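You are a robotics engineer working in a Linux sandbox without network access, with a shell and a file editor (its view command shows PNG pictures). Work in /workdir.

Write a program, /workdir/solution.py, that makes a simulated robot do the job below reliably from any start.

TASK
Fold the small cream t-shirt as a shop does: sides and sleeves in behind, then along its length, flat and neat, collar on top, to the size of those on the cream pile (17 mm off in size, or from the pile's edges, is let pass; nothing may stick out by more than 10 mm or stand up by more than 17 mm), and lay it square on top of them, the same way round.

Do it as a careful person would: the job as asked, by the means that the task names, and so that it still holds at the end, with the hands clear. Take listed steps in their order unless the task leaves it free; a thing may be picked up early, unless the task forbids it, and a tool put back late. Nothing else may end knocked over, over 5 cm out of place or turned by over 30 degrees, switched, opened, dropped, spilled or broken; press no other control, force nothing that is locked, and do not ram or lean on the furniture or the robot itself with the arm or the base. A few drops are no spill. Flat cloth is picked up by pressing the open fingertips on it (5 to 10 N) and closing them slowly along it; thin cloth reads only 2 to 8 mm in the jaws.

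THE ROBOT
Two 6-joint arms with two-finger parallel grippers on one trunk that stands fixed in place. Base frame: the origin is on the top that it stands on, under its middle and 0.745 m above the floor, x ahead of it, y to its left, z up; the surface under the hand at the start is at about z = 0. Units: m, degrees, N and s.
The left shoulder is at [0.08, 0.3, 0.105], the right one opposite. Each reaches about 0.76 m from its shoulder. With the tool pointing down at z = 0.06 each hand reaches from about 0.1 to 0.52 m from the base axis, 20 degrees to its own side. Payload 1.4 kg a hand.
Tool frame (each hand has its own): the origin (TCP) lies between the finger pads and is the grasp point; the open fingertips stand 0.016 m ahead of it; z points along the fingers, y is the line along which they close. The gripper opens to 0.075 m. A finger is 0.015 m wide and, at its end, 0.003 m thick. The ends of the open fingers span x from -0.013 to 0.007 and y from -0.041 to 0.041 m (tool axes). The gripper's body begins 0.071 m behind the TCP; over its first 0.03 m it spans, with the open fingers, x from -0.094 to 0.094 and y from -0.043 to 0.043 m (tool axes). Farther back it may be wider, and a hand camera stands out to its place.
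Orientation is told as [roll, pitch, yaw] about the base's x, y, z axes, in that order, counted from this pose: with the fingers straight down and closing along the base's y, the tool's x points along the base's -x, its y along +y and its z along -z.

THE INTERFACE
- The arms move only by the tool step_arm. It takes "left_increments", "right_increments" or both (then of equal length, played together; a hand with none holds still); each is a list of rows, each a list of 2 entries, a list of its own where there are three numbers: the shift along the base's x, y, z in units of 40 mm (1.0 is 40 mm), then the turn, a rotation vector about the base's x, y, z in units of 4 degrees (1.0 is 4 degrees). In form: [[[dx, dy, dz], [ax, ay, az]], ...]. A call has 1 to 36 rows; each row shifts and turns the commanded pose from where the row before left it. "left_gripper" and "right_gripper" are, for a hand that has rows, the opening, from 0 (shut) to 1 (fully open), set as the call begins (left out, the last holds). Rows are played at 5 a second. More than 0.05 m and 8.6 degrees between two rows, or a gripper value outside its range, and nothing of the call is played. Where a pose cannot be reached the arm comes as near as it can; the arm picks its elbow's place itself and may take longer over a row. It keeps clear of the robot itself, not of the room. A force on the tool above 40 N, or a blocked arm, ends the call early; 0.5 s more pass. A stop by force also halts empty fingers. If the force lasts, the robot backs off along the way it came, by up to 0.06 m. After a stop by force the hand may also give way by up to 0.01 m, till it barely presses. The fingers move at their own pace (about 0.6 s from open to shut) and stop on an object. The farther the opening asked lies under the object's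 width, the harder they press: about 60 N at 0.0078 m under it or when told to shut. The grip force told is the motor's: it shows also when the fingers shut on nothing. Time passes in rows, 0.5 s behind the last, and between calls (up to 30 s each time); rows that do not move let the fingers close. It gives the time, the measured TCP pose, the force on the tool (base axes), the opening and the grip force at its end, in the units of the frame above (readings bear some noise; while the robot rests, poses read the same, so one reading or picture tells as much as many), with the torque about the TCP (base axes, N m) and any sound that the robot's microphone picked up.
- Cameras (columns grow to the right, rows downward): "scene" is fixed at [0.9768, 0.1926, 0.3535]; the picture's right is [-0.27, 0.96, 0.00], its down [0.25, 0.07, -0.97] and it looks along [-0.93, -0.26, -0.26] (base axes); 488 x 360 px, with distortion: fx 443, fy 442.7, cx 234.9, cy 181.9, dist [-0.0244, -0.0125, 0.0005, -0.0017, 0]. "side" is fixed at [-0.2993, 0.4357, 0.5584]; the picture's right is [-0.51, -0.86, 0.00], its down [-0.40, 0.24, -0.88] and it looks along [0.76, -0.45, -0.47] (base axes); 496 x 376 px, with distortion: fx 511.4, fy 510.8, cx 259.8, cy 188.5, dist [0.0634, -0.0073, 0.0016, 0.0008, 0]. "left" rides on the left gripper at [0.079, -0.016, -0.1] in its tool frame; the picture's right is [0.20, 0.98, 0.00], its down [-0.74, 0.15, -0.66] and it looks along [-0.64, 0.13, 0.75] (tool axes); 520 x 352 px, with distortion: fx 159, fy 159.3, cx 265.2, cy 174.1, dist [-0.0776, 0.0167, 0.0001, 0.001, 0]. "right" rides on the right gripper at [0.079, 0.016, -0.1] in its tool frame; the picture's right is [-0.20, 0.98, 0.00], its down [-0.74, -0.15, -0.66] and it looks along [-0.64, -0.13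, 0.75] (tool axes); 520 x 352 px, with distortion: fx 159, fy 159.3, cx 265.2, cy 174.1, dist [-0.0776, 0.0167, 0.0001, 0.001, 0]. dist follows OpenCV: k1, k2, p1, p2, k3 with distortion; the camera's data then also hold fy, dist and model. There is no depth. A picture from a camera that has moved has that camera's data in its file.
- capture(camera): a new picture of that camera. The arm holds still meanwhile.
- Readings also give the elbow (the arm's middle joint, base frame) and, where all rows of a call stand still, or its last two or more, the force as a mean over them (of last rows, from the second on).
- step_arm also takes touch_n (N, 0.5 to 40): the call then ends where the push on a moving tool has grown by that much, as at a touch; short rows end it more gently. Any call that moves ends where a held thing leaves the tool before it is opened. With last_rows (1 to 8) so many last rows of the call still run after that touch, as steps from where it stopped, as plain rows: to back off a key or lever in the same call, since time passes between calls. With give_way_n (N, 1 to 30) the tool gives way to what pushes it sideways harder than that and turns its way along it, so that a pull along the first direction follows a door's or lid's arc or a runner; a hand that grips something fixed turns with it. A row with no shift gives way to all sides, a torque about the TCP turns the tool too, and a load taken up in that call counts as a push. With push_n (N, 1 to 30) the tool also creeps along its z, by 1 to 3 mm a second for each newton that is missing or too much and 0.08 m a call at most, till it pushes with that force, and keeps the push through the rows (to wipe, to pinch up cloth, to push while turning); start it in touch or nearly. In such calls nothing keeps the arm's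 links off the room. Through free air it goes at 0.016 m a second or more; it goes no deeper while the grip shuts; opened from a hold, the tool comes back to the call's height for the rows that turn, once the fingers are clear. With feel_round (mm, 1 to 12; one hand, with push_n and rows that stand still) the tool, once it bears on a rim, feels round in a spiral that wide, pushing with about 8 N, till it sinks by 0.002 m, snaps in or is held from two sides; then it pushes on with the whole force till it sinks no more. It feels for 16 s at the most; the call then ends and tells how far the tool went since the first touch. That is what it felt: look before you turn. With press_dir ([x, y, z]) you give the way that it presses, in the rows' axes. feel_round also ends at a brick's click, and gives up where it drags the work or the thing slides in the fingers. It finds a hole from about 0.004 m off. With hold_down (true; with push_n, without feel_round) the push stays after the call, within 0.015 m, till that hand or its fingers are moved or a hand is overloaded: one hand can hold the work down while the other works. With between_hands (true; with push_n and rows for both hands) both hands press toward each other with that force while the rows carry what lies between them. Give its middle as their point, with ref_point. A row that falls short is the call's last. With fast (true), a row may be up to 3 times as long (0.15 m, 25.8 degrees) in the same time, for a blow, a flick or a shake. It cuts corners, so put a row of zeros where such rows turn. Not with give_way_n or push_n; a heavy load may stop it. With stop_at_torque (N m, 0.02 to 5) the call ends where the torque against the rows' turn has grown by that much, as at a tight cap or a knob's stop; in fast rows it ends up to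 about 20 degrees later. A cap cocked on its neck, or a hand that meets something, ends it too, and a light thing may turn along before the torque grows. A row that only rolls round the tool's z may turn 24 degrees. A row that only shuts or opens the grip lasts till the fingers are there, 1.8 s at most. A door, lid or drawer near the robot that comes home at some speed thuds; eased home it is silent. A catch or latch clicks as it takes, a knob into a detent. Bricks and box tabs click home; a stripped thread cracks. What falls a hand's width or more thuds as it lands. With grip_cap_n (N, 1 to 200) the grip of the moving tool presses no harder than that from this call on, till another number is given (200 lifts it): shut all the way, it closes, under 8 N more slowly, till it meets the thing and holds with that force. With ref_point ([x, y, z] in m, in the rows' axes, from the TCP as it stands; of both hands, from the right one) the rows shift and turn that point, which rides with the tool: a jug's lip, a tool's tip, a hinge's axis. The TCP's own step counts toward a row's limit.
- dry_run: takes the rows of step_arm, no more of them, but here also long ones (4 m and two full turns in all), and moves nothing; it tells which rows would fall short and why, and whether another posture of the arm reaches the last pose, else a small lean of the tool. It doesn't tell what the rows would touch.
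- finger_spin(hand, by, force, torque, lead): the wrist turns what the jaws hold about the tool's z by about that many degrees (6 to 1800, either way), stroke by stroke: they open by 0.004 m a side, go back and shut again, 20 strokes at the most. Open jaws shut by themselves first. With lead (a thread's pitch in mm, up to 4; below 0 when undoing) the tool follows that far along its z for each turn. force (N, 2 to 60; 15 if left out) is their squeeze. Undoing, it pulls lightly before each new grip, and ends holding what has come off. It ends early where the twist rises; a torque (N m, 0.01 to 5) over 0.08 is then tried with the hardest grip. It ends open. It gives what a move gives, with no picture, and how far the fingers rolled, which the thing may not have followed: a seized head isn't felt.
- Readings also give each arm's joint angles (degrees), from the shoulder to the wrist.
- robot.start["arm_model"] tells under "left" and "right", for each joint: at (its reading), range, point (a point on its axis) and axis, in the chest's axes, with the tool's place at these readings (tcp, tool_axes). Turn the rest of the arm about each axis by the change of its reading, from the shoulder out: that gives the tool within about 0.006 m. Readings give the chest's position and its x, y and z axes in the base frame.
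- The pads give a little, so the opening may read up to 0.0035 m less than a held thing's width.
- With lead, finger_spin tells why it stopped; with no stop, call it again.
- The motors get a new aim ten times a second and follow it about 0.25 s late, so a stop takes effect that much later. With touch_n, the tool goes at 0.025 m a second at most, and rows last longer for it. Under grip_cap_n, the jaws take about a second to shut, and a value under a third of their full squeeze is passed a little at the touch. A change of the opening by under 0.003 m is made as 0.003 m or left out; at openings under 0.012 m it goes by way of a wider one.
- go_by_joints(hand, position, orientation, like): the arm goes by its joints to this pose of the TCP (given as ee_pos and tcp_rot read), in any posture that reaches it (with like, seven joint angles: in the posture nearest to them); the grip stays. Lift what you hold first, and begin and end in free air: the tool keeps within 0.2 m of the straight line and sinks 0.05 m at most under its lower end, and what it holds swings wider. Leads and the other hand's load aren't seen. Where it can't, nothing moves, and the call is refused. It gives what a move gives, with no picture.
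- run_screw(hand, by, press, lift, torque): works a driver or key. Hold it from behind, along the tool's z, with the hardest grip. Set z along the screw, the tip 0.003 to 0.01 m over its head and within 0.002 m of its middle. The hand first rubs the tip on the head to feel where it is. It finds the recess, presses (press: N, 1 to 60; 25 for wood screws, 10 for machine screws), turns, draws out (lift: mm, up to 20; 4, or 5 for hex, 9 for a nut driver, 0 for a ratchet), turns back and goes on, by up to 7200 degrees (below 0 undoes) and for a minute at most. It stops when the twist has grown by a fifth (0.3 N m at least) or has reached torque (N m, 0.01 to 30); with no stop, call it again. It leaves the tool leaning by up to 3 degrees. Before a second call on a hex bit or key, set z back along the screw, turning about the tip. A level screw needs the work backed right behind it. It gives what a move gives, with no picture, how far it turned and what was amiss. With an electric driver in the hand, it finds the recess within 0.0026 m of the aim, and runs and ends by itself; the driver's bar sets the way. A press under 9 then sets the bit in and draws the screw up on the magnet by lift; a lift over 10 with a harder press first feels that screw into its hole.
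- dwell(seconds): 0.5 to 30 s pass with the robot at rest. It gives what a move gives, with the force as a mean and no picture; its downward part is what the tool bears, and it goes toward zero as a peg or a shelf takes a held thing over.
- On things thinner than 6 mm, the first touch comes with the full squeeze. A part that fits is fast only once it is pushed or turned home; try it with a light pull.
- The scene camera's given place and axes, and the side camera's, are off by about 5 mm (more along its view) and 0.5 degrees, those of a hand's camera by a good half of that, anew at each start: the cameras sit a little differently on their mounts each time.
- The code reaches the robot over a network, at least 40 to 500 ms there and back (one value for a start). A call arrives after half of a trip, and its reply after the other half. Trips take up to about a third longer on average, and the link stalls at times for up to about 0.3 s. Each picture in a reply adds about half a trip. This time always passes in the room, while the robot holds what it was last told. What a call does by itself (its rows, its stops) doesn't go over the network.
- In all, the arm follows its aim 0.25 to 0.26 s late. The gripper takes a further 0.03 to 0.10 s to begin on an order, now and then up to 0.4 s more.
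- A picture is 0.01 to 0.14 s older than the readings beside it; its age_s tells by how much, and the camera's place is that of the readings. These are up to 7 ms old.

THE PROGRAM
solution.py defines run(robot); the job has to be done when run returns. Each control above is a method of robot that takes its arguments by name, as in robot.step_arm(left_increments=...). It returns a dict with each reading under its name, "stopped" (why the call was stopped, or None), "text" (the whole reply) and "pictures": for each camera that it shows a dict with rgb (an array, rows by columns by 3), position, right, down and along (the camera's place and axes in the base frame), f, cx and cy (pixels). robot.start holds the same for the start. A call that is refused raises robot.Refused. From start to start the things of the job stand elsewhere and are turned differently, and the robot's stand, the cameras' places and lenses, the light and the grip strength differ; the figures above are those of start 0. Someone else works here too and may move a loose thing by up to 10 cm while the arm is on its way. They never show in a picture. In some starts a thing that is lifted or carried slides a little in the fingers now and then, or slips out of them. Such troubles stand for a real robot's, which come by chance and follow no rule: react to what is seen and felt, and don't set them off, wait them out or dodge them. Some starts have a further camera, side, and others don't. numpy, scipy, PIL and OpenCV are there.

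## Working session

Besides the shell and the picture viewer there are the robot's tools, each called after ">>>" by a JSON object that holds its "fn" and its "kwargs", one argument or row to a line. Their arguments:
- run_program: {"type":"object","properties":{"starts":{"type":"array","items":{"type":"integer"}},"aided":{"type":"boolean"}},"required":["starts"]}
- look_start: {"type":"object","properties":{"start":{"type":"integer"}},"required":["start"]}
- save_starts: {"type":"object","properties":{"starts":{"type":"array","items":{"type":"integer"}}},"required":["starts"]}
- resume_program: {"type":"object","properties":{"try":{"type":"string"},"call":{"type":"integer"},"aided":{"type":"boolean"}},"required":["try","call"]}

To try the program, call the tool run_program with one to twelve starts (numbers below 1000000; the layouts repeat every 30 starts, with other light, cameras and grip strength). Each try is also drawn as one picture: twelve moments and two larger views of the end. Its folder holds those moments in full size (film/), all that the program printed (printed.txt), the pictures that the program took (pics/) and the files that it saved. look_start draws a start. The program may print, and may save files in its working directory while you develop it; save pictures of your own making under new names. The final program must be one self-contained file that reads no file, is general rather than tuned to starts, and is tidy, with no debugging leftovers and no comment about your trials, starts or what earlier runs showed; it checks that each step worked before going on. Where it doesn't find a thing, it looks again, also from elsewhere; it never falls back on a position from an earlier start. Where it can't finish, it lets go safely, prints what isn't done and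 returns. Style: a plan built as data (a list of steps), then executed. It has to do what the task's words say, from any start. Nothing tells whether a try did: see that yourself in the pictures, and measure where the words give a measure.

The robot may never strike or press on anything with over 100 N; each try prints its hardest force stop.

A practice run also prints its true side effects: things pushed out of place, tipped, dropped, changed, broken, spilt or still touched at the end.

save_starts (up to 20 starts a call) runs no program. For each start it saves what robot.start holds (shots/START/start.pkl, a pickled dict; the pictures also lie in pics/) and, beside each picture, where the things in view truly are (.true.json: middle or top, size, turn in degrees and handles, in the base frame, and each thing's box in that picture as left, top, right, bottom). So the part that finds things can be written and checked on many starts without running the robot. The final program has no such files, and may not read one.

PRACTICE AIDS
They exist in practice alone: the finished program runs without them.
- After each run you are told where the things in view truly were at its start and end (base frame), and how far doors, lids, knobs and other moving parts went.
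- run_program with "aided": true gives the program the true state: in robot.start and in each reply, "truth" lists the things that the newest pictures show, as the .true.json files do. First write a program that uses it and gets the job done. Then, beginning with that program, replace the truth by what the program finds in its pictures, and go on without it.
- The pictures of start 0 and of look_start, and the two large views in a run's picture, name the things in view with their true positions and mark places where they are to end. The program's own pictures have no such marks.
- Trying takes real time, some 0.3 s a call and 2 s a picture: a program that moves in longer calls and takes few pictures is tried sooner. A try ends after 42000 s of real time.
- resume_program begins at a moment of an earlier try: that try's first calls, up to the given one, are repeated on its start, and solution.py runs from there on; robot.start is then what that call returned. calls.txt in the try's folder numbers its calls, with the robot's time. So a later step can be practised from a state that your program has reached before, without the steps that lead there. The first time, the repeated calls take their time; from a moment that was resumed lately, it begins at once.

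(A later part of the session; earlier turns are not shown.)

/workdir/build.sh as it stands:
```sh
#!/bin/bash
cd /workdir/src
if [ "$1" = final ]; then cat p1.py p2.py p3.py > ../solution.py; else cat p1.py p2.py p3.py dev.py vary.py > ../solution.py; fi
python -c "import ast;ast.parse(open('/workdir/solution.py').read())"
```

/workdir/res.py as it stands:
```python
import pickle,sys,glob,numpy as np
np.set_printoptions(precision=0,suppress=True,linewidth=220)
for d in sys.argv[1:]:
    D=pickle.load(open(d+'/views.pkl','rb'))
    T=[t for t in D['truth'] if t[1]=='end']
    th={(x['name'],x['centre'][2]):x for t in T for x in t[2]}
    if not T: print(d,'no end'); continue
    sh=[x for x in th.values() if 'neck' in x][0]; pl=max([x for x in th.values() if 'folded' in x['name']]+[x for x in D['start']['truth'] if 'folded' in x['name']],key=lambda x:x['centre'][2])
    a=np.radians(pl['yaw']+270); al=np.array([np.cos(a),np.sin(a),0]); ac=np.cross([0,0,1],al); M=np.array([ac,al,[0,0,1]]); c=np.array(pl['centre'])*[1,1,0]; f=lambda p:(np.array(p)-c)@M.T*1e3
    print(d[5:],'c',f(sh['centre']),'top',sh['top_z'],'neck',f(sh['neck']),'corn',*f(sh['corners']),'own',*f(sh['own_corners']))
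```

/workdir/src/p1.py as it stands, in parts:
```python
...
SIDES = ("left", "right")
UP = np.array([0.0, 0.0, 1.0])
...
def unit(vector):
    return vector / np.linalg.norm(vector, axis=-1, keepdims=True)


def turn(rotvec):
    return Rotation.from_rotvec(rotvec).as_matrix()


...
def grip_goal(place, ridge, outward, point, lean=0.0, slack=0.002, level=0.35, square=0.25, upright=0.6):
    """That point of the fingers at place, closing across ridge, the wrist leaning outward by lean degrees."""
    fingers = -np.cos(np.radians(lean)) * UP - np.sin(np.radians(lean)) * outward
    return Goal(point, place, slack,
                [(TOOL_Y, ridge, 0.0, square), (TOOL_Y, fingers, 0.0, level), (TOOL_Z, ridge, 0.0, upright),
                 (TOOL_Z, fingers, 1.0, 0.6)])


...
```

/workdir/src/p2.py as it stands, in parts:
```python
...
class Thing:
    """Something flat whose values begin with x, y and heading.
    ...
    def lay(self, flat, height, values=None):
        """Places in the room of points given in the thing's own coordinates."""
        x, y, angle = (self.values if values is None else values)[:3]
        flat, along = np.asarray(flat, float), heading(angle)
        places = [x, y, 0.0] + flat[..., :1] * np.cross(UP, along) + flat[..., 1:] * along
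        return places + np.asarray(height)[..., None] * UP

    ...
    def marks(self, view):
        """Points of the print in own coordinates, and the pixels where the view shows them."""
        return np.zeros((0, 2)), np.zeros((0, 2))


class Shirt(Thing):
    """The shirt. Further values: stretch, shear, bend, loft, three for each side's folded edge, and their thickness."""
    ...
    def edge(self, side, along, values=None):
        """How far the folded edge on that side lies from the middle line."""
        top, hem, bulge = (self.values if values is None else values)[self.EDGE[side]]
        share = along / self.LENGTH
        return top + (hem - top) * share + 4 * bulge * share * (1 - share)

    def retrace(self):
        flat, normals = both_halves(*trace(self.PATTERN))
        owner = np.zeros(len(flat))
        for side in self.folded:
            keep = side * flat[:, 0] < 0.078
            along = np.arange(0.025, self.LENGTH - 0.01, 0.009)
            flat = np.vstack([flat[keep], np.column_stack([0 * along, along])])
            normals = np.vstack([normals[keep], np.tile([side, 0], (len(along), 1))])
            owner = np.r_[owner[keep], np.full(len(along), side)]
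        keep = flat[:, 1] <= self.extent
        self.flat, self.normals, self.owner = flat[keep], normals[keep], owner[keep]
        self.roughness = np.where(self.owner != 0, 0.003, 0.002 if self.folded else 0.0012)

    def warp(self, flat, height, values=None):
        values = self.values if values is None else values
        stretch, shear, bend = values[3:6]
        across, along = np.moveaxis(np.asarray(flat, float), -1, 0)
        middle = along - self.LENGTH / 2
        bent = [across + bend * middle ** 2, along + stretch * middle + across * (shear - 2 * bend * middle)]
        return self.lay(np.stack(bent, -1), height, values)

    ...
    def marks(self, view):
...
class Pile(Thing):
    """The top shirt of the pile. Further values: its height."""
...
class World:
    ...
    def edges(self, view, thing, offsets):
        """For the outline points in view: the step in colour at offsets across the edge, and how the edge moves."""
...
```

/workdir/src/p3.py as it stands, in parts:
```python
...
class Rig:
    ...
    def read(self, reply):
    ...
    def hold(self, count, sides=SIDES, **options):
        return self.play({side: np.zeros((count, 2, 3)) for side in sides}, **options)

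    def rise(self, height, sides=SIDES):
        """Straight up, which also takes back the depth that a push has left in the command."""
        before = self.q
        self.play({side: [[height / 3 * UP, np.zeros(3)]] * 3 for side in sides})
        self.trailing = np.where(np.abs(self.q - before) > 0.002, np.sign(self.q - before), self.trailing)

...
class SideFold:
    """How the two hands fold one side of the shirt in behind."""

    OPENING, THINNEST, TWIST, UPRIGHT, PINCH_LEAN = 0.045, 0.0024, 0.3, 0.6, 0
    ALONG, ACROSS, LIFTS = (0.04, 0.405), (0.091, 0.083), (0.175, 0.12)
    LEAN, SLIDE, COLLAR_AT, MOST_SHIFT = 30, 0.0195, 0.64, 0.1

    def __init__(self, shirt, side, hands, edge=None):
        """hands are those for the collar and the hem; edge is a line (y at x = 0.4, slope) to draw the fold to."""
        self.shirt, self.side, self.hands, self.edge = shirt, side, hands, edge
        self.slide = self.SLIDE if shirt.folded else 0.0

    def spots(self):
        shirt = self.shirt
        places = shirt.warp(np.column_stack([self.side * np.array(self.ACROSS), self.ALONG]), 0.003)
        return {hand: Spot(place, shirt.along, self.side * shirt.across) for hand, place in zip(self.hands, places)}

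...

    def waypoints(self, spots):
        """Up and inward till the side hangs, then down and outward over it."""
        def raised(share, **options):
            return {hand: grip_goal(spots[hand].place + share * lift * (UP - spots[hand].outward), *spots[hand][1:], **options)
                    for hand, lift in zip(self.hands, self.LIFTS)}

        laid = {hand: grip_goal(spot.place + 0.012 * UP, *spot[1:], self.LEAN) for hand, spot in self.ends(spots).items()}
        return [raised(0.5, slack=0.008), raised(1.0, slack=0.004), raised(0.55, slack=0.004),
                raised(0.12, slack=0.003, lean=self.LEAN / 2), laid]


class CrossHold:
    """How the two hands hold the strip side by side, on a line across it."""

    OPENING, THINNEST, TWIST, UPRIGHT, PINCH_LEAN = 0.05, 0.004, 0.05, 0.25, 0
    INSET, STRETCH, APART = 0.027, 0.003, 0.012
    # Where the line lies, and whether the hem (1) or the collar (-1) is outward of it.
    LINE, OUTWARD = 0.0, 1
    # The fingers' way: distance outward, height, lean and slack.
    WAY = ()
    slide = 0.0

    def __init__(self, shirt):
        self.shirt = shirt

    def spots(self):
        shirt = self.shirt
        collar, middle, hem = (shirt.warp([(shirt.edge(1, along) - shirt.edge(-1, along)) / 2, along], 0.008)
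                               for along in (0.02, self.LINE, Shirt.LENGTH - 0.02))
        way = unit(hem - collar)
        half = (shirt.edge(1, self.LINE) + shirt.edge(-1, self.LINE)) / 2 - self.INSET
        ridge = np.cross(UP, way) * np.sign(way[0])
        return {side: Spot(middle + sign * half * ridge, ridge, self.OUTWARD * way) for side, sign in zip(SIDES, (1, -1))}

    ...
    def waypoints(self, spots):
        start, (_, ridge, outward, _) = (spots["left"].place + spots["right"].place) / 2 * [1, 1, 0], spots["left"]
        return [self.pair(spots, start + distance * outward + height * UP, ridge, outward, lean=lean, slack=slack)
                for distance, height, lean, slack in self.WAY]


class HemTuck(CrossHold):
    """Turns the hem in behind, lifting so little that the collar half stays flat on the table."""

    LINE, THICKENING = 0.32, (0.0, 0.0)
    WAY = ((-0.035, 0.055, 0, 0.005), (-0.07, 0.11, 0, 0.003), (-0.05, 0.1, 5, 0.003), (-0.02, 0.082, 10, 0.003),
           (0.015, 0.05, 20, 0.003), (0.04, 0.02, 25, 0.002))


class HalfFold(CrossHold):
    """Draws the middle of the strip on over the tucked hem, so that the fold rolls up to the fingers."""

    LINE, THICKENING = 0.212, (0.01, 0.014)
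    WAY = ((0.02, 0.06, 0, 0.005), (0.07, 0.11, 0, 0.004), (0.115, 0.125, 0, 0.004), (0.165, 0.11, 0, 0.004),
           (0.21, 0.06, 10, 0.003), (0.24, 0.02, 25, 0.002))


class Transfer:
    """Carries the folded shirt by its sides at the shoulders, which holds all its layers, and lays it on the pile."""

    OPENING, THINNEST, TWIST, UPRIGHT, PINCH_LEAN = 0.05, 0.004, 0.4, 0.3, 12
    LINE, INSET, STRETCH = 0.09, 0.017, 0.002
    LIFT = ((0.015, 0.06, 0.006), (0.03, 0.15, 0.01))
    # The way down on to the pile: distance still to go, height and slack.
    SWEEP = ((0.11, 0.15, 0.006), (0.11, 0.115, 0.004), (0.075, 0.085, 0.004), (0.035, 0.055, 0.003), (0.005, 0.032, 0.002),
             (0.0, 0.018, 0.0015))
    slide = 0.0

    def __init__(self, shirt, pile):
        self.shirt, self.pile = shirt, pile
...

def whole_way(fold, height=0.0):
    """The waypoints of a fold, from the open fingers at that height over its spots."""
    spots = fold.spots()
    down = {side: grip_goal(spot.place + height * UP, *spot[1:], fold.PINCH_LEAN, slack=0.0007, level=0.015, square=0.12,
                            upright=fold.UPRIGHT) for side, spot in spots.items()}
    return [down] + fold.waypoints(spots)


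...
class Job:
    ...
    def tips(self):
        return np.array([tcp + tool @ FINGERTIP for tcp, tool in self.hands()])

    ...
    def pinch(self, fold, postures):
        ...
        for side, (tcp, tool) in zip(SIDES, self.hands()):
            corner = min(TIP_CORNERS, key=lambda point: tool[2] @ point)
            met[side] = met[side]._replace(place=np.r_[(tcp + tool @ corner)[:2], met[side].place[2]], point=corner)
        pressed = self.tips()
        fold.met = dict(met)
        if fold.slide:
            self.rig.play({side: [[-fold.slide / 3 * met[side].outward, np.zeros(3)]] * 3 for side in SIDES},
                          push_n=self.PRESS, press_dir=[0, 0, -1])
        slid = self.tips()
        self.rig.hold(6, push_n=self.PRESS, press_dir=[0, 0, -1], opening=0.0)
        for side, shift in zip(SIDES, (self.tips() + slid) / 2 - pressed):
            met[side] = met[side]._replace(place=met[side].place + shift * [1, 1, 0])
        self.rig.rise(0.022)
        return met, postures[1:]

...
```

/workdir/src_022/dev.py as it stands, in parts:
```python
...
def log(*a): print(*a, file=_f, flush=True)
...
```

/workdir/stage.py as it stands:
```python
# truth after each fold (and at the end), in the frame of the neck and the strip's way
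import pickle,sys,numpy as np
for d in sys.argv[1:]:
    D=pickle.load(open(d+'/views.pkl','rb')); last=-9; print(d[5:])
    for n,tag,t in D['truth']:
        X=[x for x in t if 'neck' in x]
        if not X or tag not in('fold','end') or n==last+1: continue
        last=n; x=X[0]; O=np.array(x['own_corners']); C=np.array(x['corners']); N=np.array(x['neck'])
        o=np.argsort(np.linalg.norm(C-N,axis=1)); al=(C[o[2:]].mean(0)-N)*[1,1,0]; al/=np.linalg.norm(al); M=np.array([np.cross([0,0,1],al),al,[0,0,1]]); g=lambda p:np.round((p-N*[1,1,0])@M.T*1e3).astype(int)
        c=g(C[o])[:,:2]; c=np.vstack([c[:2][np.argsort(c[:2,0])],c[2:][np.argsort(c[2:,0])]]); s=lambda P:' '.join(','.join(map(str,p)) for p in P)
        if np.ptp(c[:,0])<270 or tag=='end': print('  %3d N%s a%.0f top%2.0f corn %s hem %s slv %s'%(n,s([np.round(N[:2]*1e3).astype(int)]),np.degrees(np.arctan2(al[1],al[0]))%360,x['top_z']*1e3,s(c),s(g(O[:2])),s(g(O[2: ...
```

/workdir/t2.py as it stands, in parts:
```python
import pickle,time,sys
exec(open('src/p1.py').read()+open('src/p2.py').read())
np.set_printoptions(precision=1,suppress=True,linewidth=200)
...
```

```bash
cd /workdir && export OMP_NUM_THREADS=1 OPENBLAS_NUM_THREADS=1 && python stage.py runs/022_start6 && python - <<'EOF'
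p=open('src/p2.py').read()
p=p.replace('''    def retrace(self):
        flat, normals = both''','''    def midway(self, along):
        """The place on the table midway between the folded edges."""
        return self.warp([(self.edge(1, along) - self.edge(-1, along)) / 2, along], 0.0)

    def retrace(self):
        flat, normals = both''')
open('src/p2.py','w').write(p)
p=open('src/p3.py').read()
p=p.replace('''    ALONG, ACROSS, LIFTS = (0.04, 0.405), (0.091, 0.083), (0.175, 0.12)
    LEAN, SLIDE, COLLAR_AT, MOST_SHIFT = 30, 0.0195, 0.64, 0.1
''','''    ALONG, LIFTS = (0.04, 0.405), (0.175, 0.12)
    ACROSS = ((0.082, 0.09), (0.094, 0.09))
    LEAN, SLIDE, BOW, COLLAR_AT, MOST_SHIFT = 30, 0.0195, 0.14, 0.64, 0.1
''')
p=p.replace('''        self.slide = self.SLIDE if shirt.folded else 0.0
''','''        self.slide, self.bow = (self.SLIDE, self.BOW) if shirt.folded else (0.0, 0.0)
''')
p=p.replace("np.array(self.ACROSS), self.ALONG","np.array(self.ACROSS[len(shirt.folded)]), self.ALONG")
p=p.replace('''        def raised(share, **options):
            return {hand: grip_goal(spots[hand].place + share * lift * (UP - spots[hand].outward), *spots[hand][1:], **options)
                    for hand, lift in zip(self.hands, self.LIFTS)}
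''','''        def raised(up, inward, **options):
            return {hand: grip_goal(spots[hand].place + lift * (up * UP - inward * spots[hand].outward), *spots[hand][1:], **options)
                    for hand, lift in zip(self.hands, self.LIFTS)}
''')
p=p.replace('''        return [raised(0.5, slack=0.008), raised(1.0, slack=0.004), raised(0.55, slack=0.004),
                raised(0.12, slack=0.003, lean=self.LEAN / 2), laid]''','''        return [raised(0.5, 0.5 - 2 * self.bow, slack=0.006), raised(1.0, 1.0 - self.bow / 2, slack=0.004),
                raised(0.55, 0.55 - self.bow / 2, slack=0.004), raised(0.12, 0.12, slack=0.003, lean=self.LEAN / 2), laid]''')
p=p.replace("OPENING, THINNEST, TWIST, UPRIGHT, PINCH_LEAN = 0.05, 0.004, 0.05, 0.25, 0","OPENING, THINNEST, TWIST, UPRIGHT, PINCH_LEAN = 0.042, 0.004, 0.05, 0.25, 0")
p=p.replace('''    LINE, THICKENING = 0.32, (0.0, 0.0)
    WAY = ((-0.035, 0.055, 0, 0.005), (-0.07, 0.11, 0, 0.003), (-0.05, 0.1, 5, 0.003), (-0.02, 0.082, 10, 0.003),
           (0.015, 0.05, 20, 0.003), (0.04, 0.02, 25, 0.002))''','''    LINE, THICKENING = 0.332, (0.0, 0.0)
    WAY = ((-0.035, 0.05, 0, 0.005), (-0.07, 0.1, 0, 0.003), (-0.05, 0.09, 5, 0.003), (-0.025, 0.074, 10, 0.003),
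           (0.008, 0.045, 20, 0.003), (0.03, 0.02, 25, 0.002))''')
p=p.replace('''    LINE, THICKENING = 0.212, (0.01, 0.014)
    WAY = ((0.02, 0.06, 0, 0.005), (0.07, 0.11, 0, 0.004), (0.115, 0.125, 0, 0.004), (0.165, 0.11, 0, 0.004),
           (0.21, 0.06, 10, 0.003), (0.24, 0.02, 25, 0.002))''','''    LINE, THICKENING = 0.207, (0.012, 0.014)
    WAY = ((0.02, 0.055, 0, 0.005), (0.07, 0.1, 0, 0.004), (0.115, 0.11, 0, 0.004), (0.165, 0.1, 0, 0.004),
           (0.21, 0.06, 10, 0.003), (0.24, 0.02, 25, 0.002))''')
p=p.replace('''        collar, middle, hem = (shirt.warp([(shirt.edge(1, along) - shirt.edge(-1, along)) / 2, along], 0.008)
                               for along in (0.02, self.LINE, Shirt.LENGTH - 0.02))''','''        collar, middle, hem = (shirt.midway(along) + 0.008 * UP for along in (0.02, self.LINE, Shirt.LENGTH - 0.02))''')
a=p.index("    LINE, INSET, STRETCH = 0.09"); b=p.index("    slide = 0.0",a)
p=p[:a]+'''    LINE, INSET, STRETCH = 0.1, 0.024, 0.002
    LIFT = ((0.012, 0.055, 0.006), (0.025, 0.14, 0.01))
    # The way down on to the pile: distance still to go, height and slack.
    SWEEP = ((0.1, 0.135, 0.006), (0.1, 0.105, 0.004), (0.075, 0.075, 0.004), (0.04, 0.05, 0.003), (0.008, 0.03, 0.002),
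             (0.0, 0.02, 0.0015))
'''+p[b:]
a=p.index("    def waypoints(self, spots):\n        pile, along"); b=p.index("def whole_way")
p=p[:a]+'''    def waypoints(self, spots):
        pile, packet = self.pile, Thing()
        way = unit(self.shirt.midway(0.19) - self.shirt.midway(0.02))
        packet.values = np.r_[self.shirt.midway(-Pile.PATTERN[0, 1])[:2], np.arctan2(way[1], way[0])]
        swing = np.arctan2(np.cross(way, pile.along)[2], way @ pile.along)

        def pair(middle, share, slack):
            rot, goals = turn(share * swing * UP), {}
            for hand, (place, ridge, outward, point) in spots.items():
                offset = (place + self.STRETCH * outward) * [1, 1, 0] - packet.lay([0, 0], 0.0)
                goals[hand] = grip_goal(middle + rot @ offset, rot @ ridge, rot @ outward, point, 25, slack, level=0.6)
            return goals

        lift = [packet.lay([0, distance], height) for distance, height, _ in self.LIFT]
        sweep = [pile.lay([0, rest], pile.top + height) for rest, height, _ in self.SWEEP]
        between = (lift[-1] + sweep[0]) / 2 * [1, 1, 0] + (sweep[0][2] + 0.008) * UP
        return ([pair(place, 0.0, row[2]) for place, row in zip(lift, self.LIFT)]
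                + [pair(between, 0.5, np.array([0.03, 0.03, 0.006]))]
                + [pair(place, 1.0, row[2]) for place, row in zip(sweep, self.SWEEP)])


'''+p[b:]
p=p.replace('''        slid = self.tips()
        self.rig.hold(6, push_n=self.PRESS, press_dir=[0, 0, -1], opening=0.0)
        for side, shift in zip(SIDES, (self.tips() + slid) / 2 - pressed):
            met[side] = met[side]._replace(place=met[side].place + shift * [1, 1, 0])
        self.rig.rise(0.022)
''','''        self.rig.hold(6, push_n=self.PRESS, press_dir=[0, 0, -1], opening=0.0)
        self.rig.rise(0.022)
        for side, shift in zip(SIDES, self.tips() - pressed):
            met[side] = met[side]._replace(place=met[side].place + shift * [1, 1, 0])
''')
open('src/p3.py','w').write(p)
EOF
./build.sh; timeout 560 python sim.py v/sim.pkl 0 1 6 7 9 11 12 17 18 20 28 29
```

```text
022_start6
   19 N593,-51 a174 top42 corn -89,7 76,3 -80,315 80,317 hem -22,232,2 40,246,7 slv -66,68,14 62,69,1
   35 N333,-14 a174 top39 corn -99,12 75,1 -78,191 78,196 hem -24,12,4 43,88,18 slv -65,66,21 45,52,14
   59 N352,250 a193 top87 corn -93,5 92,11 -82,197 82,212 hem -20,11,49 50,92,62 slv -57,62,61 45,53,48
0 aa14@2 self70@1 lim4@2 e10 e10 e10 H x618 e10 ln-6-29 |e10 l+38+13 p+69+34 |e10 l+40+13 p+31+4
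1 aa13@2 self30@4 lim4@2 e10 e10 e10 H x170 e10 ln+7+12 |e3 l+1+37 p-31+1 |e3 l+16+29 p-8-1
6 aa14@1 self9@5 lim3@7 e10 e10 e10 H x164 e10 ln+7+12 |e12 l+12+28 p-37-4 |e10 l+14+26 p-8-3
7 aa14@2 self30@4 lim4@2 e10 e10 e10 H x155 e10 ln-19+12 |e3 l-4+41 p-28-2 |e3 l+9+33 p-6-4
9 aa14@1 self23@5 lim4@7 e10 e10 e10 H x160 e10 ln+7+13 |e3 l+3+34 p-17-8 |e3 l+12+30 p-4-6
11 aa16@2 self17@4 lim4@2 e10 e10 e10 H x156 e10 ln+8+12 |e4 l+13+36 p-8-32 |e3 l+9+36 p-7-37
12 aa14@2 self66@1 lim4@2 e10 e10 e10 H x595 e10 ln-13-15 |e10 l+52-13 p+39+62 |e10 l+43-21 p+12+29
17 aa16@1 self27@4 lim4@7 e10 e10 e10 H x159 e10 ln+7+12 |e11 l+16+29 p-19-21 |e10 l+14+30 p-8-21
18 aa14@2 self10@4 lim4@7 e10 e10 e10 H x154 e10 ln+10+9 |e3 l-9+41 p-9-4 |e3 l+0+35 p-1-5
20 aa15@1 self81@1 lim4@2 e10 e10 e10 H x595 e10 ln-1-26 |e10 l+31+24 p+59+20 |e10 l+33+22 p+25-6
28 aa12@2 self38@4 lim4@7 e10 e10 e10 H x156 e10 ln+12-13 |e3 l+10+37 p-9-43 |e3 l+11+57 p-7-46
29 aa17@1 self62@1 lim4@2 e10 e10 e10 H x603 e10 ln-12-20 |e10 l+24+15 p+72+20 |e10 l+31+17 p+37-5
```

>>> {"fn": "run_program", "kwargs": {
  "starts": [1,9,12,17,18,20],
  "aided": true
}}

```text
start 1: the program ran to its end; ended at 297 s after 155 calls; force stops 0; side effects: none; picture: runs/025_start1/film.png
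truly, at the start (base frame, m): small cream t-shirt middle [0.431, -0.182, 0.002], its own corners (two of the hem, then the upper outer ends) [[0.222, 0.012, 0.002], [0.181, -0.318, 0.002], [0.513, -0.446, 0.003], [0.576, 0.054, 0.003]], the middle of its top edge [0.632, -0.207, 0.002], 100% lying open; folded cream t-shirt middle [0.364, 0.249, 0.031], turned -106.0 degrees; folded cream t-shirt middle [0.36, 0.242, 0.01], turned -109.0 degrees; paper offcut middle [0.28, -0.63, 0.015], its own corners [[0.223, -0.595, 0.015], [0.218, -0.655, 0.015], [0.337, -0.665, 0.015], [0.342, -0.605, 0.015]], 100% lying open
truly, at the end (base frame, m): small cream t-shirt middle [0.344, 0.25, 0.056], its own corners (two of the hem, then the upper outer ends) [[0.414, 0.272, 0.049], [0.407, 0.197, 0.048], [0.412, 0.282, 0.065], [0.378, 0.186, 0.054]], the middle of its top edge [0.457, 0.238, 0.043], 27% lying open; folded cream t-shirt middle [0.364, 0.249, 0.031], turned -106.0 degrees; folded cream t-shirt middle [0.36, 0.242, 0.01], turned -109.0 degrees
truly, parts that move: desk fan vanes turns from 0 (shut) to 180 (open) degrees: 0 at the start, 0 to 0 on the way, 0 at the end

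start 9: the program ran to its end; ended at 203 s after 153 calls; force stops 0; side effects: none; picture: runs/025_start9/film.png
truly, at the start (base frame, m): small cream t-shirt middle [0.396, -0.146, 0.002], its own corners (two of the hem, then the upper outer ends) [[0.183, 0.044, 0.002], [0.148, -0.287, 0.002], [0.483, -0.408, 0.003], [0.537, 0.093, 0.003]], the middle of its top edge [0.598, -0.167, 0.002], 100% lying open; folded cream t-shirt middle [0.305, 0.273, 0.031], turned -83.0 degrees; folded cream t-shirt middle [0.307, 0.269, 0.01], turned -85.0 degrees; paper offcut middle [0.28, -0.58, 0.015], its own corners [[0.223, -0.545, 0.015], [0.218, -0.605, 0.015], [0.337, -0.615, 0.015], [0.342, -0.555, 0.015]], 100% lying open; desk fan middle [0.702, -0.595, 0.215], turned -20.0 degrees
truly, at the end (base frame, m): small cream t-shirt middle [0.283, 0.272, 0.058], its own corners (two of the hem, then the upper outer ends) [[0.326, 0.322, 0.047], [0.366, 0.228, 0.048], [0.328, 0.32, 0.062], [0.34, 0.228, 0.055]], the middle of its top edge [0.386, 0.3, 0.043], 26% lying open; folded cream t-shirt middle [0.305, 0.273, 0.031], turned -83.0 degrees; folded cream t-shirt middle [0.307, 0.269, 0.01], turned -85.0 degrees
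truly, parts that move: desk fan vanes turns from 0 (shut) to 180 (open) degrees: 0 at the start, 0 to 0 on the way, 0 at the end

start 12: the program ran to its end; ended at 252 s after 158 calls; force stops 0; side effects: none; picture: runs/025_start12/film.png
truly, at the start (base frame, m): small cream t-shirt middle [0.319, 0.065, 0.002], its own corners (two of the hem, then the upper outer ends) [[0.552, -0.1, 0.002], [0.549, 0.233, 0.002], [0.202, 0.316, 0.003], [0.206, -0.188, 0.003]], the middle of its top edge [0.116, 0.064, 0.002], 100% lying open; folded cream t-shirt middle [0.375, -0.373, 0.031], turned 98.0 degrees; folded cream t-shirt middle [0.373, -0.37, 0.01], turned 96.0 degrees; paper offcut middle [0.37, 0.53, 0.015], its own corners [[0.427, 0.495, 0.015], [0.432, 0.555, 0.015], [0.313, 0.565, 0.015], [0.308, 0.505, 0.015]], 100% lying open; blank watercolour sheet middle [0.355, 0.68, 0.015], its own corners [[0.445, 0.625, 0.015], [0.439, 0.744, 0.015], [0.265, 0.735, 0.015], [0.271, 0.616, 0.015]], 100% lying open
truly, at the end (base frame, m): small cream t-shirt middle [0.465, -0.279, 0.038], its own corners (two of the hem, then the upper outer ends) [[0.365, -0.22, 0.006], [0.56, -0.198, 0.042], [0.441, -0.251, 0.023], [0.42, -0.312, 0.051]], the middle of its top edge [0.398, -0.28, 0.047], 23% lying open; folded cream t-shirt middle [0.375, -0.373, 0.031], turned 98.0 degrees; folded cream t-shirt middle [0.373, -0.37, 0.01], turned 96.0 degrees

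start 17: the program ran to its end; ended at 284 s after 156 calls; force stops 0; side effects: none; picture: runs/025_start17/film.png
truly, at the start (base frame, m): small cream t-shirt middle [0.363, -0.163, 0.002], its own corners (two of the hem, then the upper outer ends) [[0.124, -0.007, 0.002], [0.139, -0.34, 0.002], [0.489, -0.41, 0.003], [0.466, 0.095, 0.003]], the middle of its top edge [0.566, -0.154, 0.002], 100% lying open; folded cream t-shirt middle [0.302, 0.28, 0.031], turned -58.0 degrees; folded cream t-shirt middle [0.304, 0.269, 0.01], turned -61.0 degrees; paper offcut middle [0.28, -0.58, 0.015], its own corners [[0.223, -0.545, 0.015], [0.218, -0.605, 0.015], [0.337, -0.615, 0.015], [0.342, -0.555, 0.015]], 100% lying open; desk fan middle [0.702, -0.595, 0.215], turned -20.0 degrees
truly, at the end (base frame, m): small cream t-shirt middle [0.283, 0.267, 0.059], its own corners (two of the hem, then the upper outer ends) [[0.307, 0.328, 0.059], [0.33, 0.234, 0.061], [0.318, 0.325, 0.064], [0.337, 0.241, 0.056]], the middle of its top edge [0.382, 0.32, 0.043], 26% lying open; folded cream t-shirt middle [0.302, 0.28, 0.031], turned -58.0 degrees; folded cream t-shirt middle [0.304, 0.269, 0.01], turned -61.0 degrees

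start 18: the program ran to its end; ended at 225 s after 153 calls; force stops 0; side effects: none; picture: runs/025_start18/film.png
truly, at the start (base frame, m): small cream t-shirt middle [0.374, -0.066, 0.002], its own corners (two of the hem, then the upper outer ends) [[0.127, 0.075, 0.002], [0.161, -0.256, 0.002], [0.514, -0.306, 0.003], [0.462, 0.196, 0.003]], the middle of its top edge [0.576, -0.046, 0.002], 100% lying open; folded cream t-shirt middle [0.275, 0.348, 0.031], turned -90.0 degrees; folded cream t-shirt middle [0.274, 0.339, 0.01], turned -92.0 degrees; paper offcut middle [0.23, -0.53, 0.015], its own corners [[0.173, -0.495, 0.015], [0.168, -0.555, 0.015], [0.287, -0.565, 0.015], [0.292, -0.505, 0.015]], 100% lying open; desk fan middle [0.652, -0.545, 0.215], turned -20.0 degrees; desk fan speed dial middle [0.628, -0.611, 0.062], turned to 0.0 degrees (shut 0.0, open 120.0); desk fan vanes middle [0.637, -0.585, 0.28], turned to 0.0 degrees (shut 0.0, open 180.0); blank watercolour sheet middle [0.245, -0.68, 0.015], its own corners [[0.155, -0.625, 0.015], [0.161, -0.744, 0.015], [0.335, -0.735, 0.015], [0.329, -0.616, 0.015]], 100% lying open
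truly, at the end (base frame, m): small cream t-shirt middle [0.257, 0.329, 0.07], its own corners (two of the hem, then the upper outer ends) [[0.251, 0.409, 0.043], [0.274, 0.288, 0.061], [0.289, 0.388, 0.057], [0.3, 0.294, 0.062]], the middle of its top edge [0.294, 0.365, 0.043], 17% lying open; folded cream t-shirt middle [0.273, 0.338, 0.031], turned -91.0 degrees; folded cream t-shirt middle [0.271, 0.328, 0.01], turned -94.0 degrees
truly, parts that move: desk fan speed dial turns from 0 (shut) to 120 (open) degrees: 0 at the start, 0 to 0 on the way, 0 at the end; desk fan vanes turns from 0 (shut) to 180 (open) degrees: 0 at the start, 0 to 0 on the way, 0 at the end

start 20: the program ran to its end; ended at 241 s after 158 calls; force stops 0; side effects: none; picture: runs/025_start20/film.png
truly, at the start (base frame, m): small cream t-shirt middle [0.318, 0.12, 0.002], its own corners (two of the hem, then the upper outer ends) [[0.559, -0.033, 0.002], [0.539, 0.299, 0.002], [0.189, 0.365, 0.003], [0.218, -0.139, 0.003]], the middle of its top edge [0.115, 0.108, 0.002], 100% lying open; folded cream t-shirt middle [0.466, -0.206, 0.031], turned 74.0 degrees; folded cream t-shirt middle [0.471, -0.198, 0.01], turned 71.0 degrees; paper offcut middle [0.42, 0.58, 0.015], its own corners [[0.477, 0.545, 0.015], [0.482, 0.605, 0.015], [0.363, 0.615, 0.015], [0.358, 0.555, 0.015]], 100% lying open; blank watercolour sheet middle [0.405, 0.73, 0.015], its own corners [[0.495, 0.675, 0.015], [0.489, 0.794, 0.015], [0.315, 0.785, 0.015], [0.321, 0.666, 0.015]], 100% lying open
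truly, at the end (base frame, m): small cream t-shirt middle [0.509, -0.206, 0.061], its own corners (two of the hem, then the upper outer ends) [[0.45, -0.299, 0.052], [0.459, -0.144, 0.048], [0.521, -0.205, 0.056], [0.51, -0.215, 0.059]], the middle of its top edge [0.435, -0.209, 0.043], 23% lying open; folded cream t-shirt middle [0.465, -0.203, 0.031], turned 75.0 degrees; folded cream t-shirt middle [0.469, -0.194, 0.01], turned 72.0 degrees
```

```bash
cd /workdir && export OMP_NUM_THREADS=1 OPENBLAS_NUM_THREADS=1 && sed -i "s/tag not in('fold','end')/tag!='fold'/" stage.py && python stage.py runs/025_*; python res.py runs/025_* | sed 's/own.*//'; grep -c CUT runs/025_*/log.txt | tr '\n' ' '; python crop.py v/a.jpg 4 380 $(for s in 1 9 12 17 18 20; do echo 025s$s:end:0; done)
```

```text
025_start1
   29 N658,-47 a174 top25 corn -78,5 101,14 -87,426 87,418 hem -30,427,2 29,419,2 slv -44,61,5 69,84,1
   45 N616,-46 a174 top36 corn -77,3 103,16 -86,325 86,325 hem -45,240,5 40,245,4 slv -43,60,5 69,87,1
   61 N371,-3 a176 top38 corn -77,0 102,13 -83,221 83,205 hem -28,56,4 47,60,7 slv -44,58,16 62,80,20
025_start12
   29 N126,9 a359 top23 corn -89,8 87,8 -92,425 92,425 hem -27,429,2 33,428,2 slv -47,70,5 62,80,1
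   45 N178,11 a356 top49 corn -88,13 88,2 -96,317 96,315 hem -135,257,11 66,251,1 slv -46,71,5 64,75,1
   63 N438,10 a359 top44 corn -140,38 87,7 -79,212 79,196 hem -122,25,13 68,98,35 slv -58,65,18 38,63,4
025_start17
   31 N644,-49 a174 top26 corn -80,7 80,1 -88,425 88,419 hem -32,433,2 29,419,1 slv -24,70,11 60,106,1
   47 N604,-56 a174 top39 corn -79,2 80,5 -86,332 86,342 hem -49,270,1 48,284,4 slv -28,68,12 54,106,1
   63 N353,-19 a174 top44 corn -77,-4 88,15 -81,211 81,203 hem -37,67,11 49,95,16 slv -37,57,24 48,86,19
025_start18
   29 N658,-4 a182 top24 corn -78,8 101,16 -91,426 91,422 hem -22,433,2 35,423,2 slv -43,69,6 83,89,1
   45 N611,-13 a182 top37 corn -80,3 101,19 -84,324 84,329 hem -42,262,1 47,257,4 slv -47,66,6 80,92,1
   61 N357,-1 a184 top41 corn -78,3 103,17 -81,192 81,214 hem -31,55,17 66,95,10 slv -39,61,29 67,68,18
025_start20
   31 N121,16 a5 top24 corn -86,5 85,6 -89,424 89,423 hem -31,428,2 46,419,2 slv -16,68,5 68,84,1
   47 N162,26 a3 top41 corn -87,6 86,5 -91,334 91,324 hem -92,280,2 79,244,1 slv -17,68,5 68,82,1
   63 N415,35 a6 top38 corn -93,10 89,9 -86,217 86,206 hem -87,38,7 89,59,10 slv -27,57,12 50,72,2
025_start9
   29 N647,-74 a171 top25 corn -78,6 98,12 -90,421 90,419 hem -25,427,2 28,418,2 slv -31,74,6 76,87,1
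   45 N609,-73 a170 top37 corn -77,5 99,13 -89,319 89,334 hem -41,266,1 55,252,4 slv -32,74,6 75,88,1
   61 N366,-14 a170 top40 corn -77,4 102,10 -78,210 78,211 hem -29,65,6 63,38,4 slv -34,68,19 61,75,10
025_start1 c [ 5. 20. 56.] top 0.086 neck [-15. -92.  43.] corn [-94. -74.  49.] [-69. 129.  53.] [97. 94. 66.] [ 92. -91.  42.] 
025_start12 c [ 81. 102.  38.] top 0.093 neck [89. 36. 47.] corn [133.  -3.   7.] [-6. 48. 61.] [ 59. 214.  26.] [182. 198.  11.] 
025_start17 c [ 1. 23. 59.] top 0.091 neck [  8. -89.  43.] corn [ 88. -78.  45.] [-87. -76.  44.] [-90. 109.  65.] [ 79. 115.  51.] 
025_start18 c [ 9. 16. 70.] top 0.141 neck [-27. -21.  43.] corn [ 55. -83.  48.] [-100.  -14.   52.] [-90.  39.  64.] [86. 98. 78.] 
025_start20 c [ 8. 43. 61.] top 0.092 neck [-14. -27.  43.] corn [ 72. -63.  51.] [-108.   -5.   61.] [-63. 127.  52.] [121. 116.  48.] 
025_start9 c [-2. 22. 58.] top 0.091 neck [-17. -84.  43.] corn [ 87. -80.  43.] [-110.  -54.   50.] [-74. 113.  63.] [90. 96. 57.] 
runs/025_start1/log.txt:0 runs/025_start12/log.txt:0 runs/025_start17/log.txt:0 runs/025_start18/log.txt:0 runs/025_start20/log.txt:2 runs/025_start9/log.txt:0 
```

View /workdir/v/a.jpg

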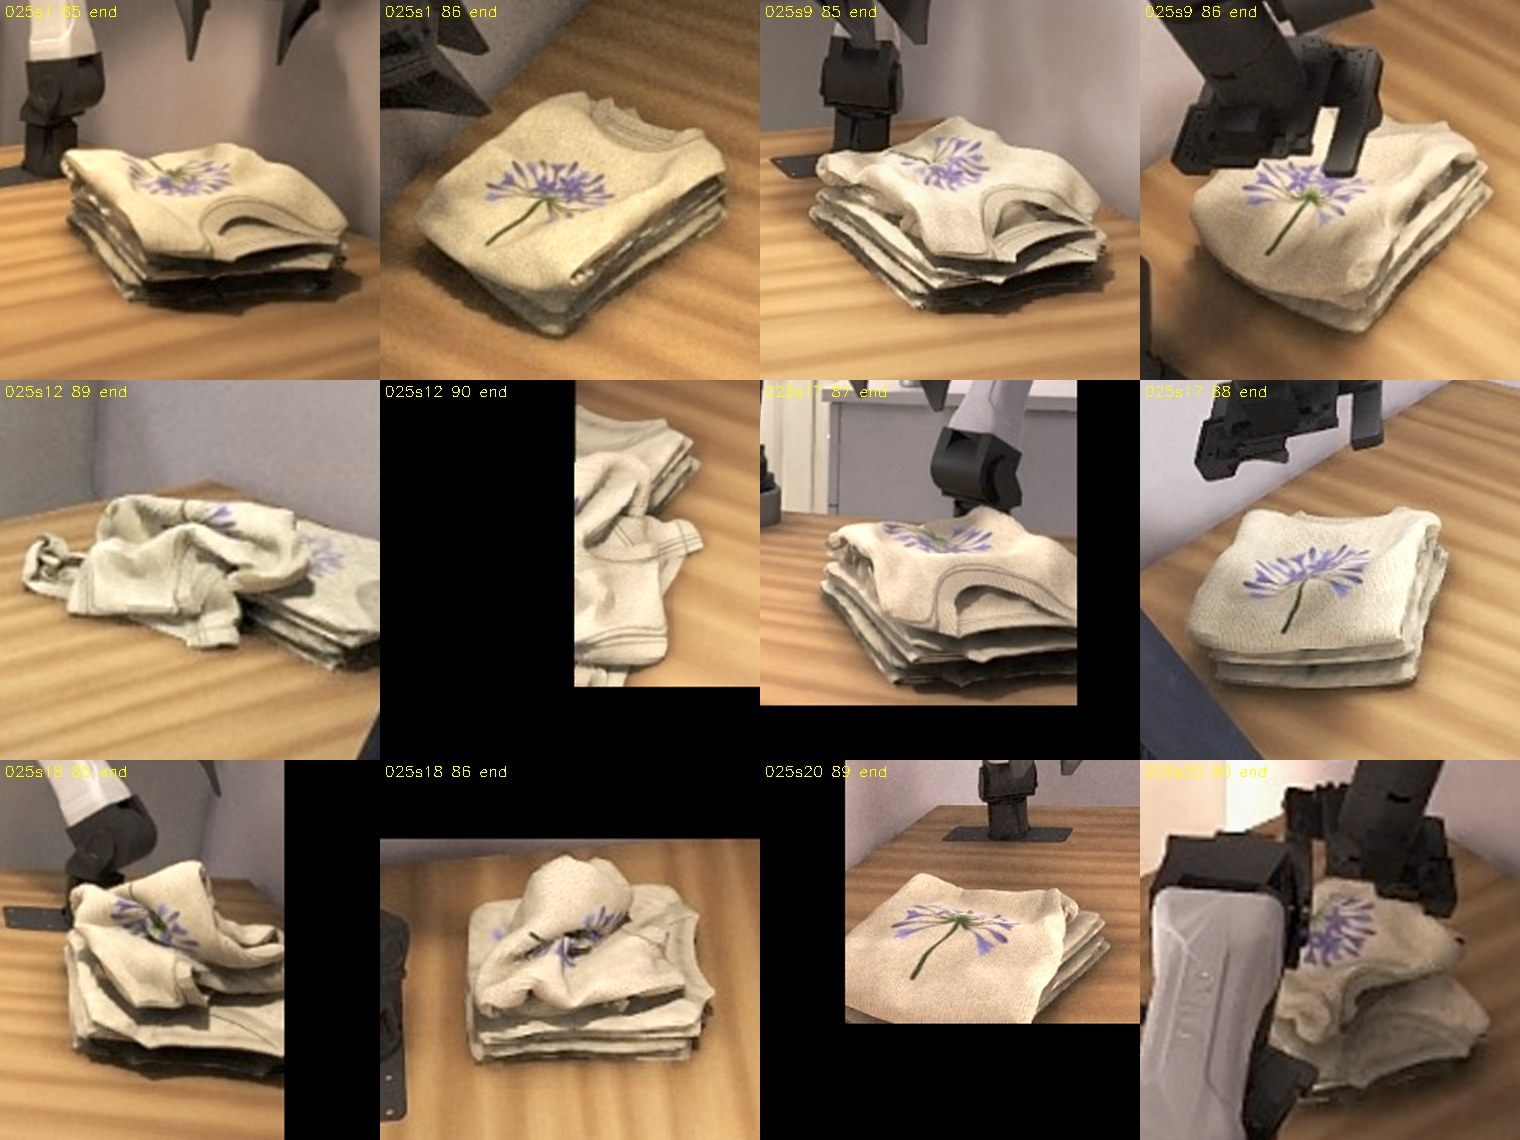

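```bash
cd /workdir && export OMP_NUM_THREADS=1 OPENBLAS_NUM_THREADS=1 && cat > lg.sh <<'EOF'
#!/bin/bash
# lg.sh run from to : compact log of the moves from the press on
sed -n "/^== $2/,/^== $3/p" runs/${1/s/_start}/log.txt | sed -n '/push/,$p' | sed -E 's/ w[0-9]+ / /; s/pile \[.*//; s/ marks.*shirt/ S/; s/ dq.*//; s/([0-9][0-9])\.[0-9]?/\1/g; s/  +/ /g; s/\[ /[/g; s/ \]/]/g' | awk '/^ miss/{printf "%s",$0;next}{printf "\n%s",$0}' | cut -c1-${4:-210}
EOF
chmod +x lg.sh; for s in 18 20 1; do ./lg.sh 025s$s 6 8; done; python crop.py v/a.jpg 4 380 025s18:held:4 025s18:held:5 025s18:held:6 025s20:held:4 025s20:held:5 025s20:held:6
```

```text
t192 n8 push=7.0 tips [239 42 9.5] [243 -84 13] gap [49 50] Fz 9.5 11 
 fit73 l [63] tip own [-49 102] z9.9 S [343 -2.5 182] [-17 1. 14 22 104 87 2.2 78 92 -8.5 19] 
 fit74 r [64] tip own [77 103] z13 S [343 -2.4 182] [-18 2.9 15 23 104 87 2.6 78 92 -8.4 19] 
t196 n6 push=7.0 open=0.0 tips [244 27 12] [247 -74 13] gap [8.3 7.7] Fz 8.1 7.3 
t197 n3 tips [243 29 16] [247 -75 17] gap [8.3 7.7] Fz -0.1 1.0 
== 7 lay the shirt on the pile call 134
t200 n9 tips [214 35 145] [217 -76 139] gap [8. 7.3] Fz -2.2 -1.7  miss [-8.4 6. 4.4] [-2.1 0.6 -2.4]
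t207 n24 tips [178 377 166] [173 285 178] gap [7.5 7.1] Fz -0.9 -2.7  miss [-3.3 -15 -12] [9.8 -1.4 1.7]
t210 n12 tips [253 385 82] [252 297 83] gap [7.3 7.1] Fz -0.5 -1.9  miss [-21 -12 10] [-2.7 10 11]
t212 n6 tips [270 389 64] [262 295 68] gap [7.5 7.1] Fz 2.1 -1.0  miss [-12 -8.6 3.2] [-0.7 7.9 5.7]
t214 n3 open=0.036 tips [310 432 59] [258 278 55] gap [36 36] Fz 0.2 2.3 
t216 n7 tips [307 438 136] [248 234 106] gap [36 36] Fz -0.7 -1.2  miss [-2.5 2.3 -2.8] [-8.4 -12 -21]
== 8 check the result call 148

t202 n8 push=7.0 tips [506 113 19] [522 -22 13] gap [49 49] Fz 8.9 9.0 
 fit77 l [55] tip own [70 104] z19 S [411 32 5.8] [-19 -5.6 43 26 99 92 -3. 89 96 1.1 26] 
 fit78 r [50] tip own [-67 105] z14 S [410 32 6.] [-19 -4.5 43 26 99 92 -3.3 89 95 0.3 26] 
t207 n6 push=7.0 open=0.0 tips [509 110 16] [528 -13 12] gap [7.7 4.1] Fz 6.6 7.2 
t208 n3 tips [508 110 23] [527 -14 22] gap [7.6 4.1] Fz -0.5 -0.8 
== 7 lay the shirt on the pile call 139
t212 n9 tips [527 113 114] [545 -16 126] gap [7.6 4.1] Fz -1.2 -0.2  miss [-6.3 -1.1 -28] [-5.2 0.6 -16]
t217 n19 tips [562 -164 190] [554 -293 182] gap [7.2 4.1] Fz 0.1 -1.2  miss [-11 -2.1 7.6] [-0. 2.8 1.1]
t221 n11 tips [497 -146 75] [475 -274 76] gap [7.2 4.1] Fz 1.1 1.3  miss [9.4 -2.8 -0.1] [8.3 -1.4 3.4]
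t224 n5 tips [483 -143 68] [458 -270 65] gap [7.2 4.1] Fz 1.9 0.4  miss [3. -1.5 3.2] [-0.5 0.3 3.]
t231 n3 open=0.036 tips [482 -145 69] [453 -272 64] gap [36 36] Fz -0.4 0.6 CUT None left hand out of reach, approached as far as the arm can: row 1 (row 1: the arm can't take that pose from this posture; short
t234 n7 tips [475 -97 131] [452 -302 138] gap [36 36] Fz -1.1 -0.7  miss [2.8 15 -8.9] [-0.3 -5.5 -3.]
== 8 check the result call 153

t257 n8 push=7.0 tips [281 65 10] [270 -68 13] gap [50 50] Fz 7.4 9.0 
 fit73 l [82] tip own [-62 102] z10 S [376 -8.4 173] [-15 -14 35 24 105 91 -4.8 87 96 -2.7 19] 
 fit74 r [73] tip own [72 97] z13 S [376 -8.3 173] [-15 -16 35 24 105 91 -4.9 87 96 -2.4 19] 
t265 n6 push=7.0 open=0.0 tips [280 55 9.3] [277 -54 16] gap [7. 8.6] Fz 7.5 7.8 
t267 n3 tips [279 56 13] [274 -59 19] gap [6.8 8.6] Fz 0.7 0.7 
== 7 lay the shirt on the pile call 136
t271 n9 tips [257 61 143] [244 -55 138] gap [6.7 8.6] Fz -2.2 -1.3  miss [1.1 -2. 4.4] [-4.4 0.1 -2.7]
t276 n18 tips [277 328 175] [258 210 176] gap [6.7 8.5] Fz 0.6 -0.9  miss [-10 -4.1 -0.5] [-8.2 -4.8 -0.3]
t281 n11 tips [377 311 74] [354 193 76] gap [6.7 8.6] Fz 0.7 -1.2  miss [2. 4.2 2.2] [-0.3 3.8 4.5]
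t284 n4 tips [383 306 62] [361 188 62] gap [6.7 8.6] Fz 0.5 -0.2  miss [0.3 1.9 1.] [-0.8 1.4 0.1]
t286 n3 open=0.036 tips [390 311 60] [364 178 55] gap [35 35] Fz -0.1 0.6 
t289 n7 tips [390 336 134] [357 148 119] gap [35 35] Fz -0.8 -0.9  miss [0.5 3.9 -3.7] [-1. -5.2 -11]
== 8 check the result call 150
```

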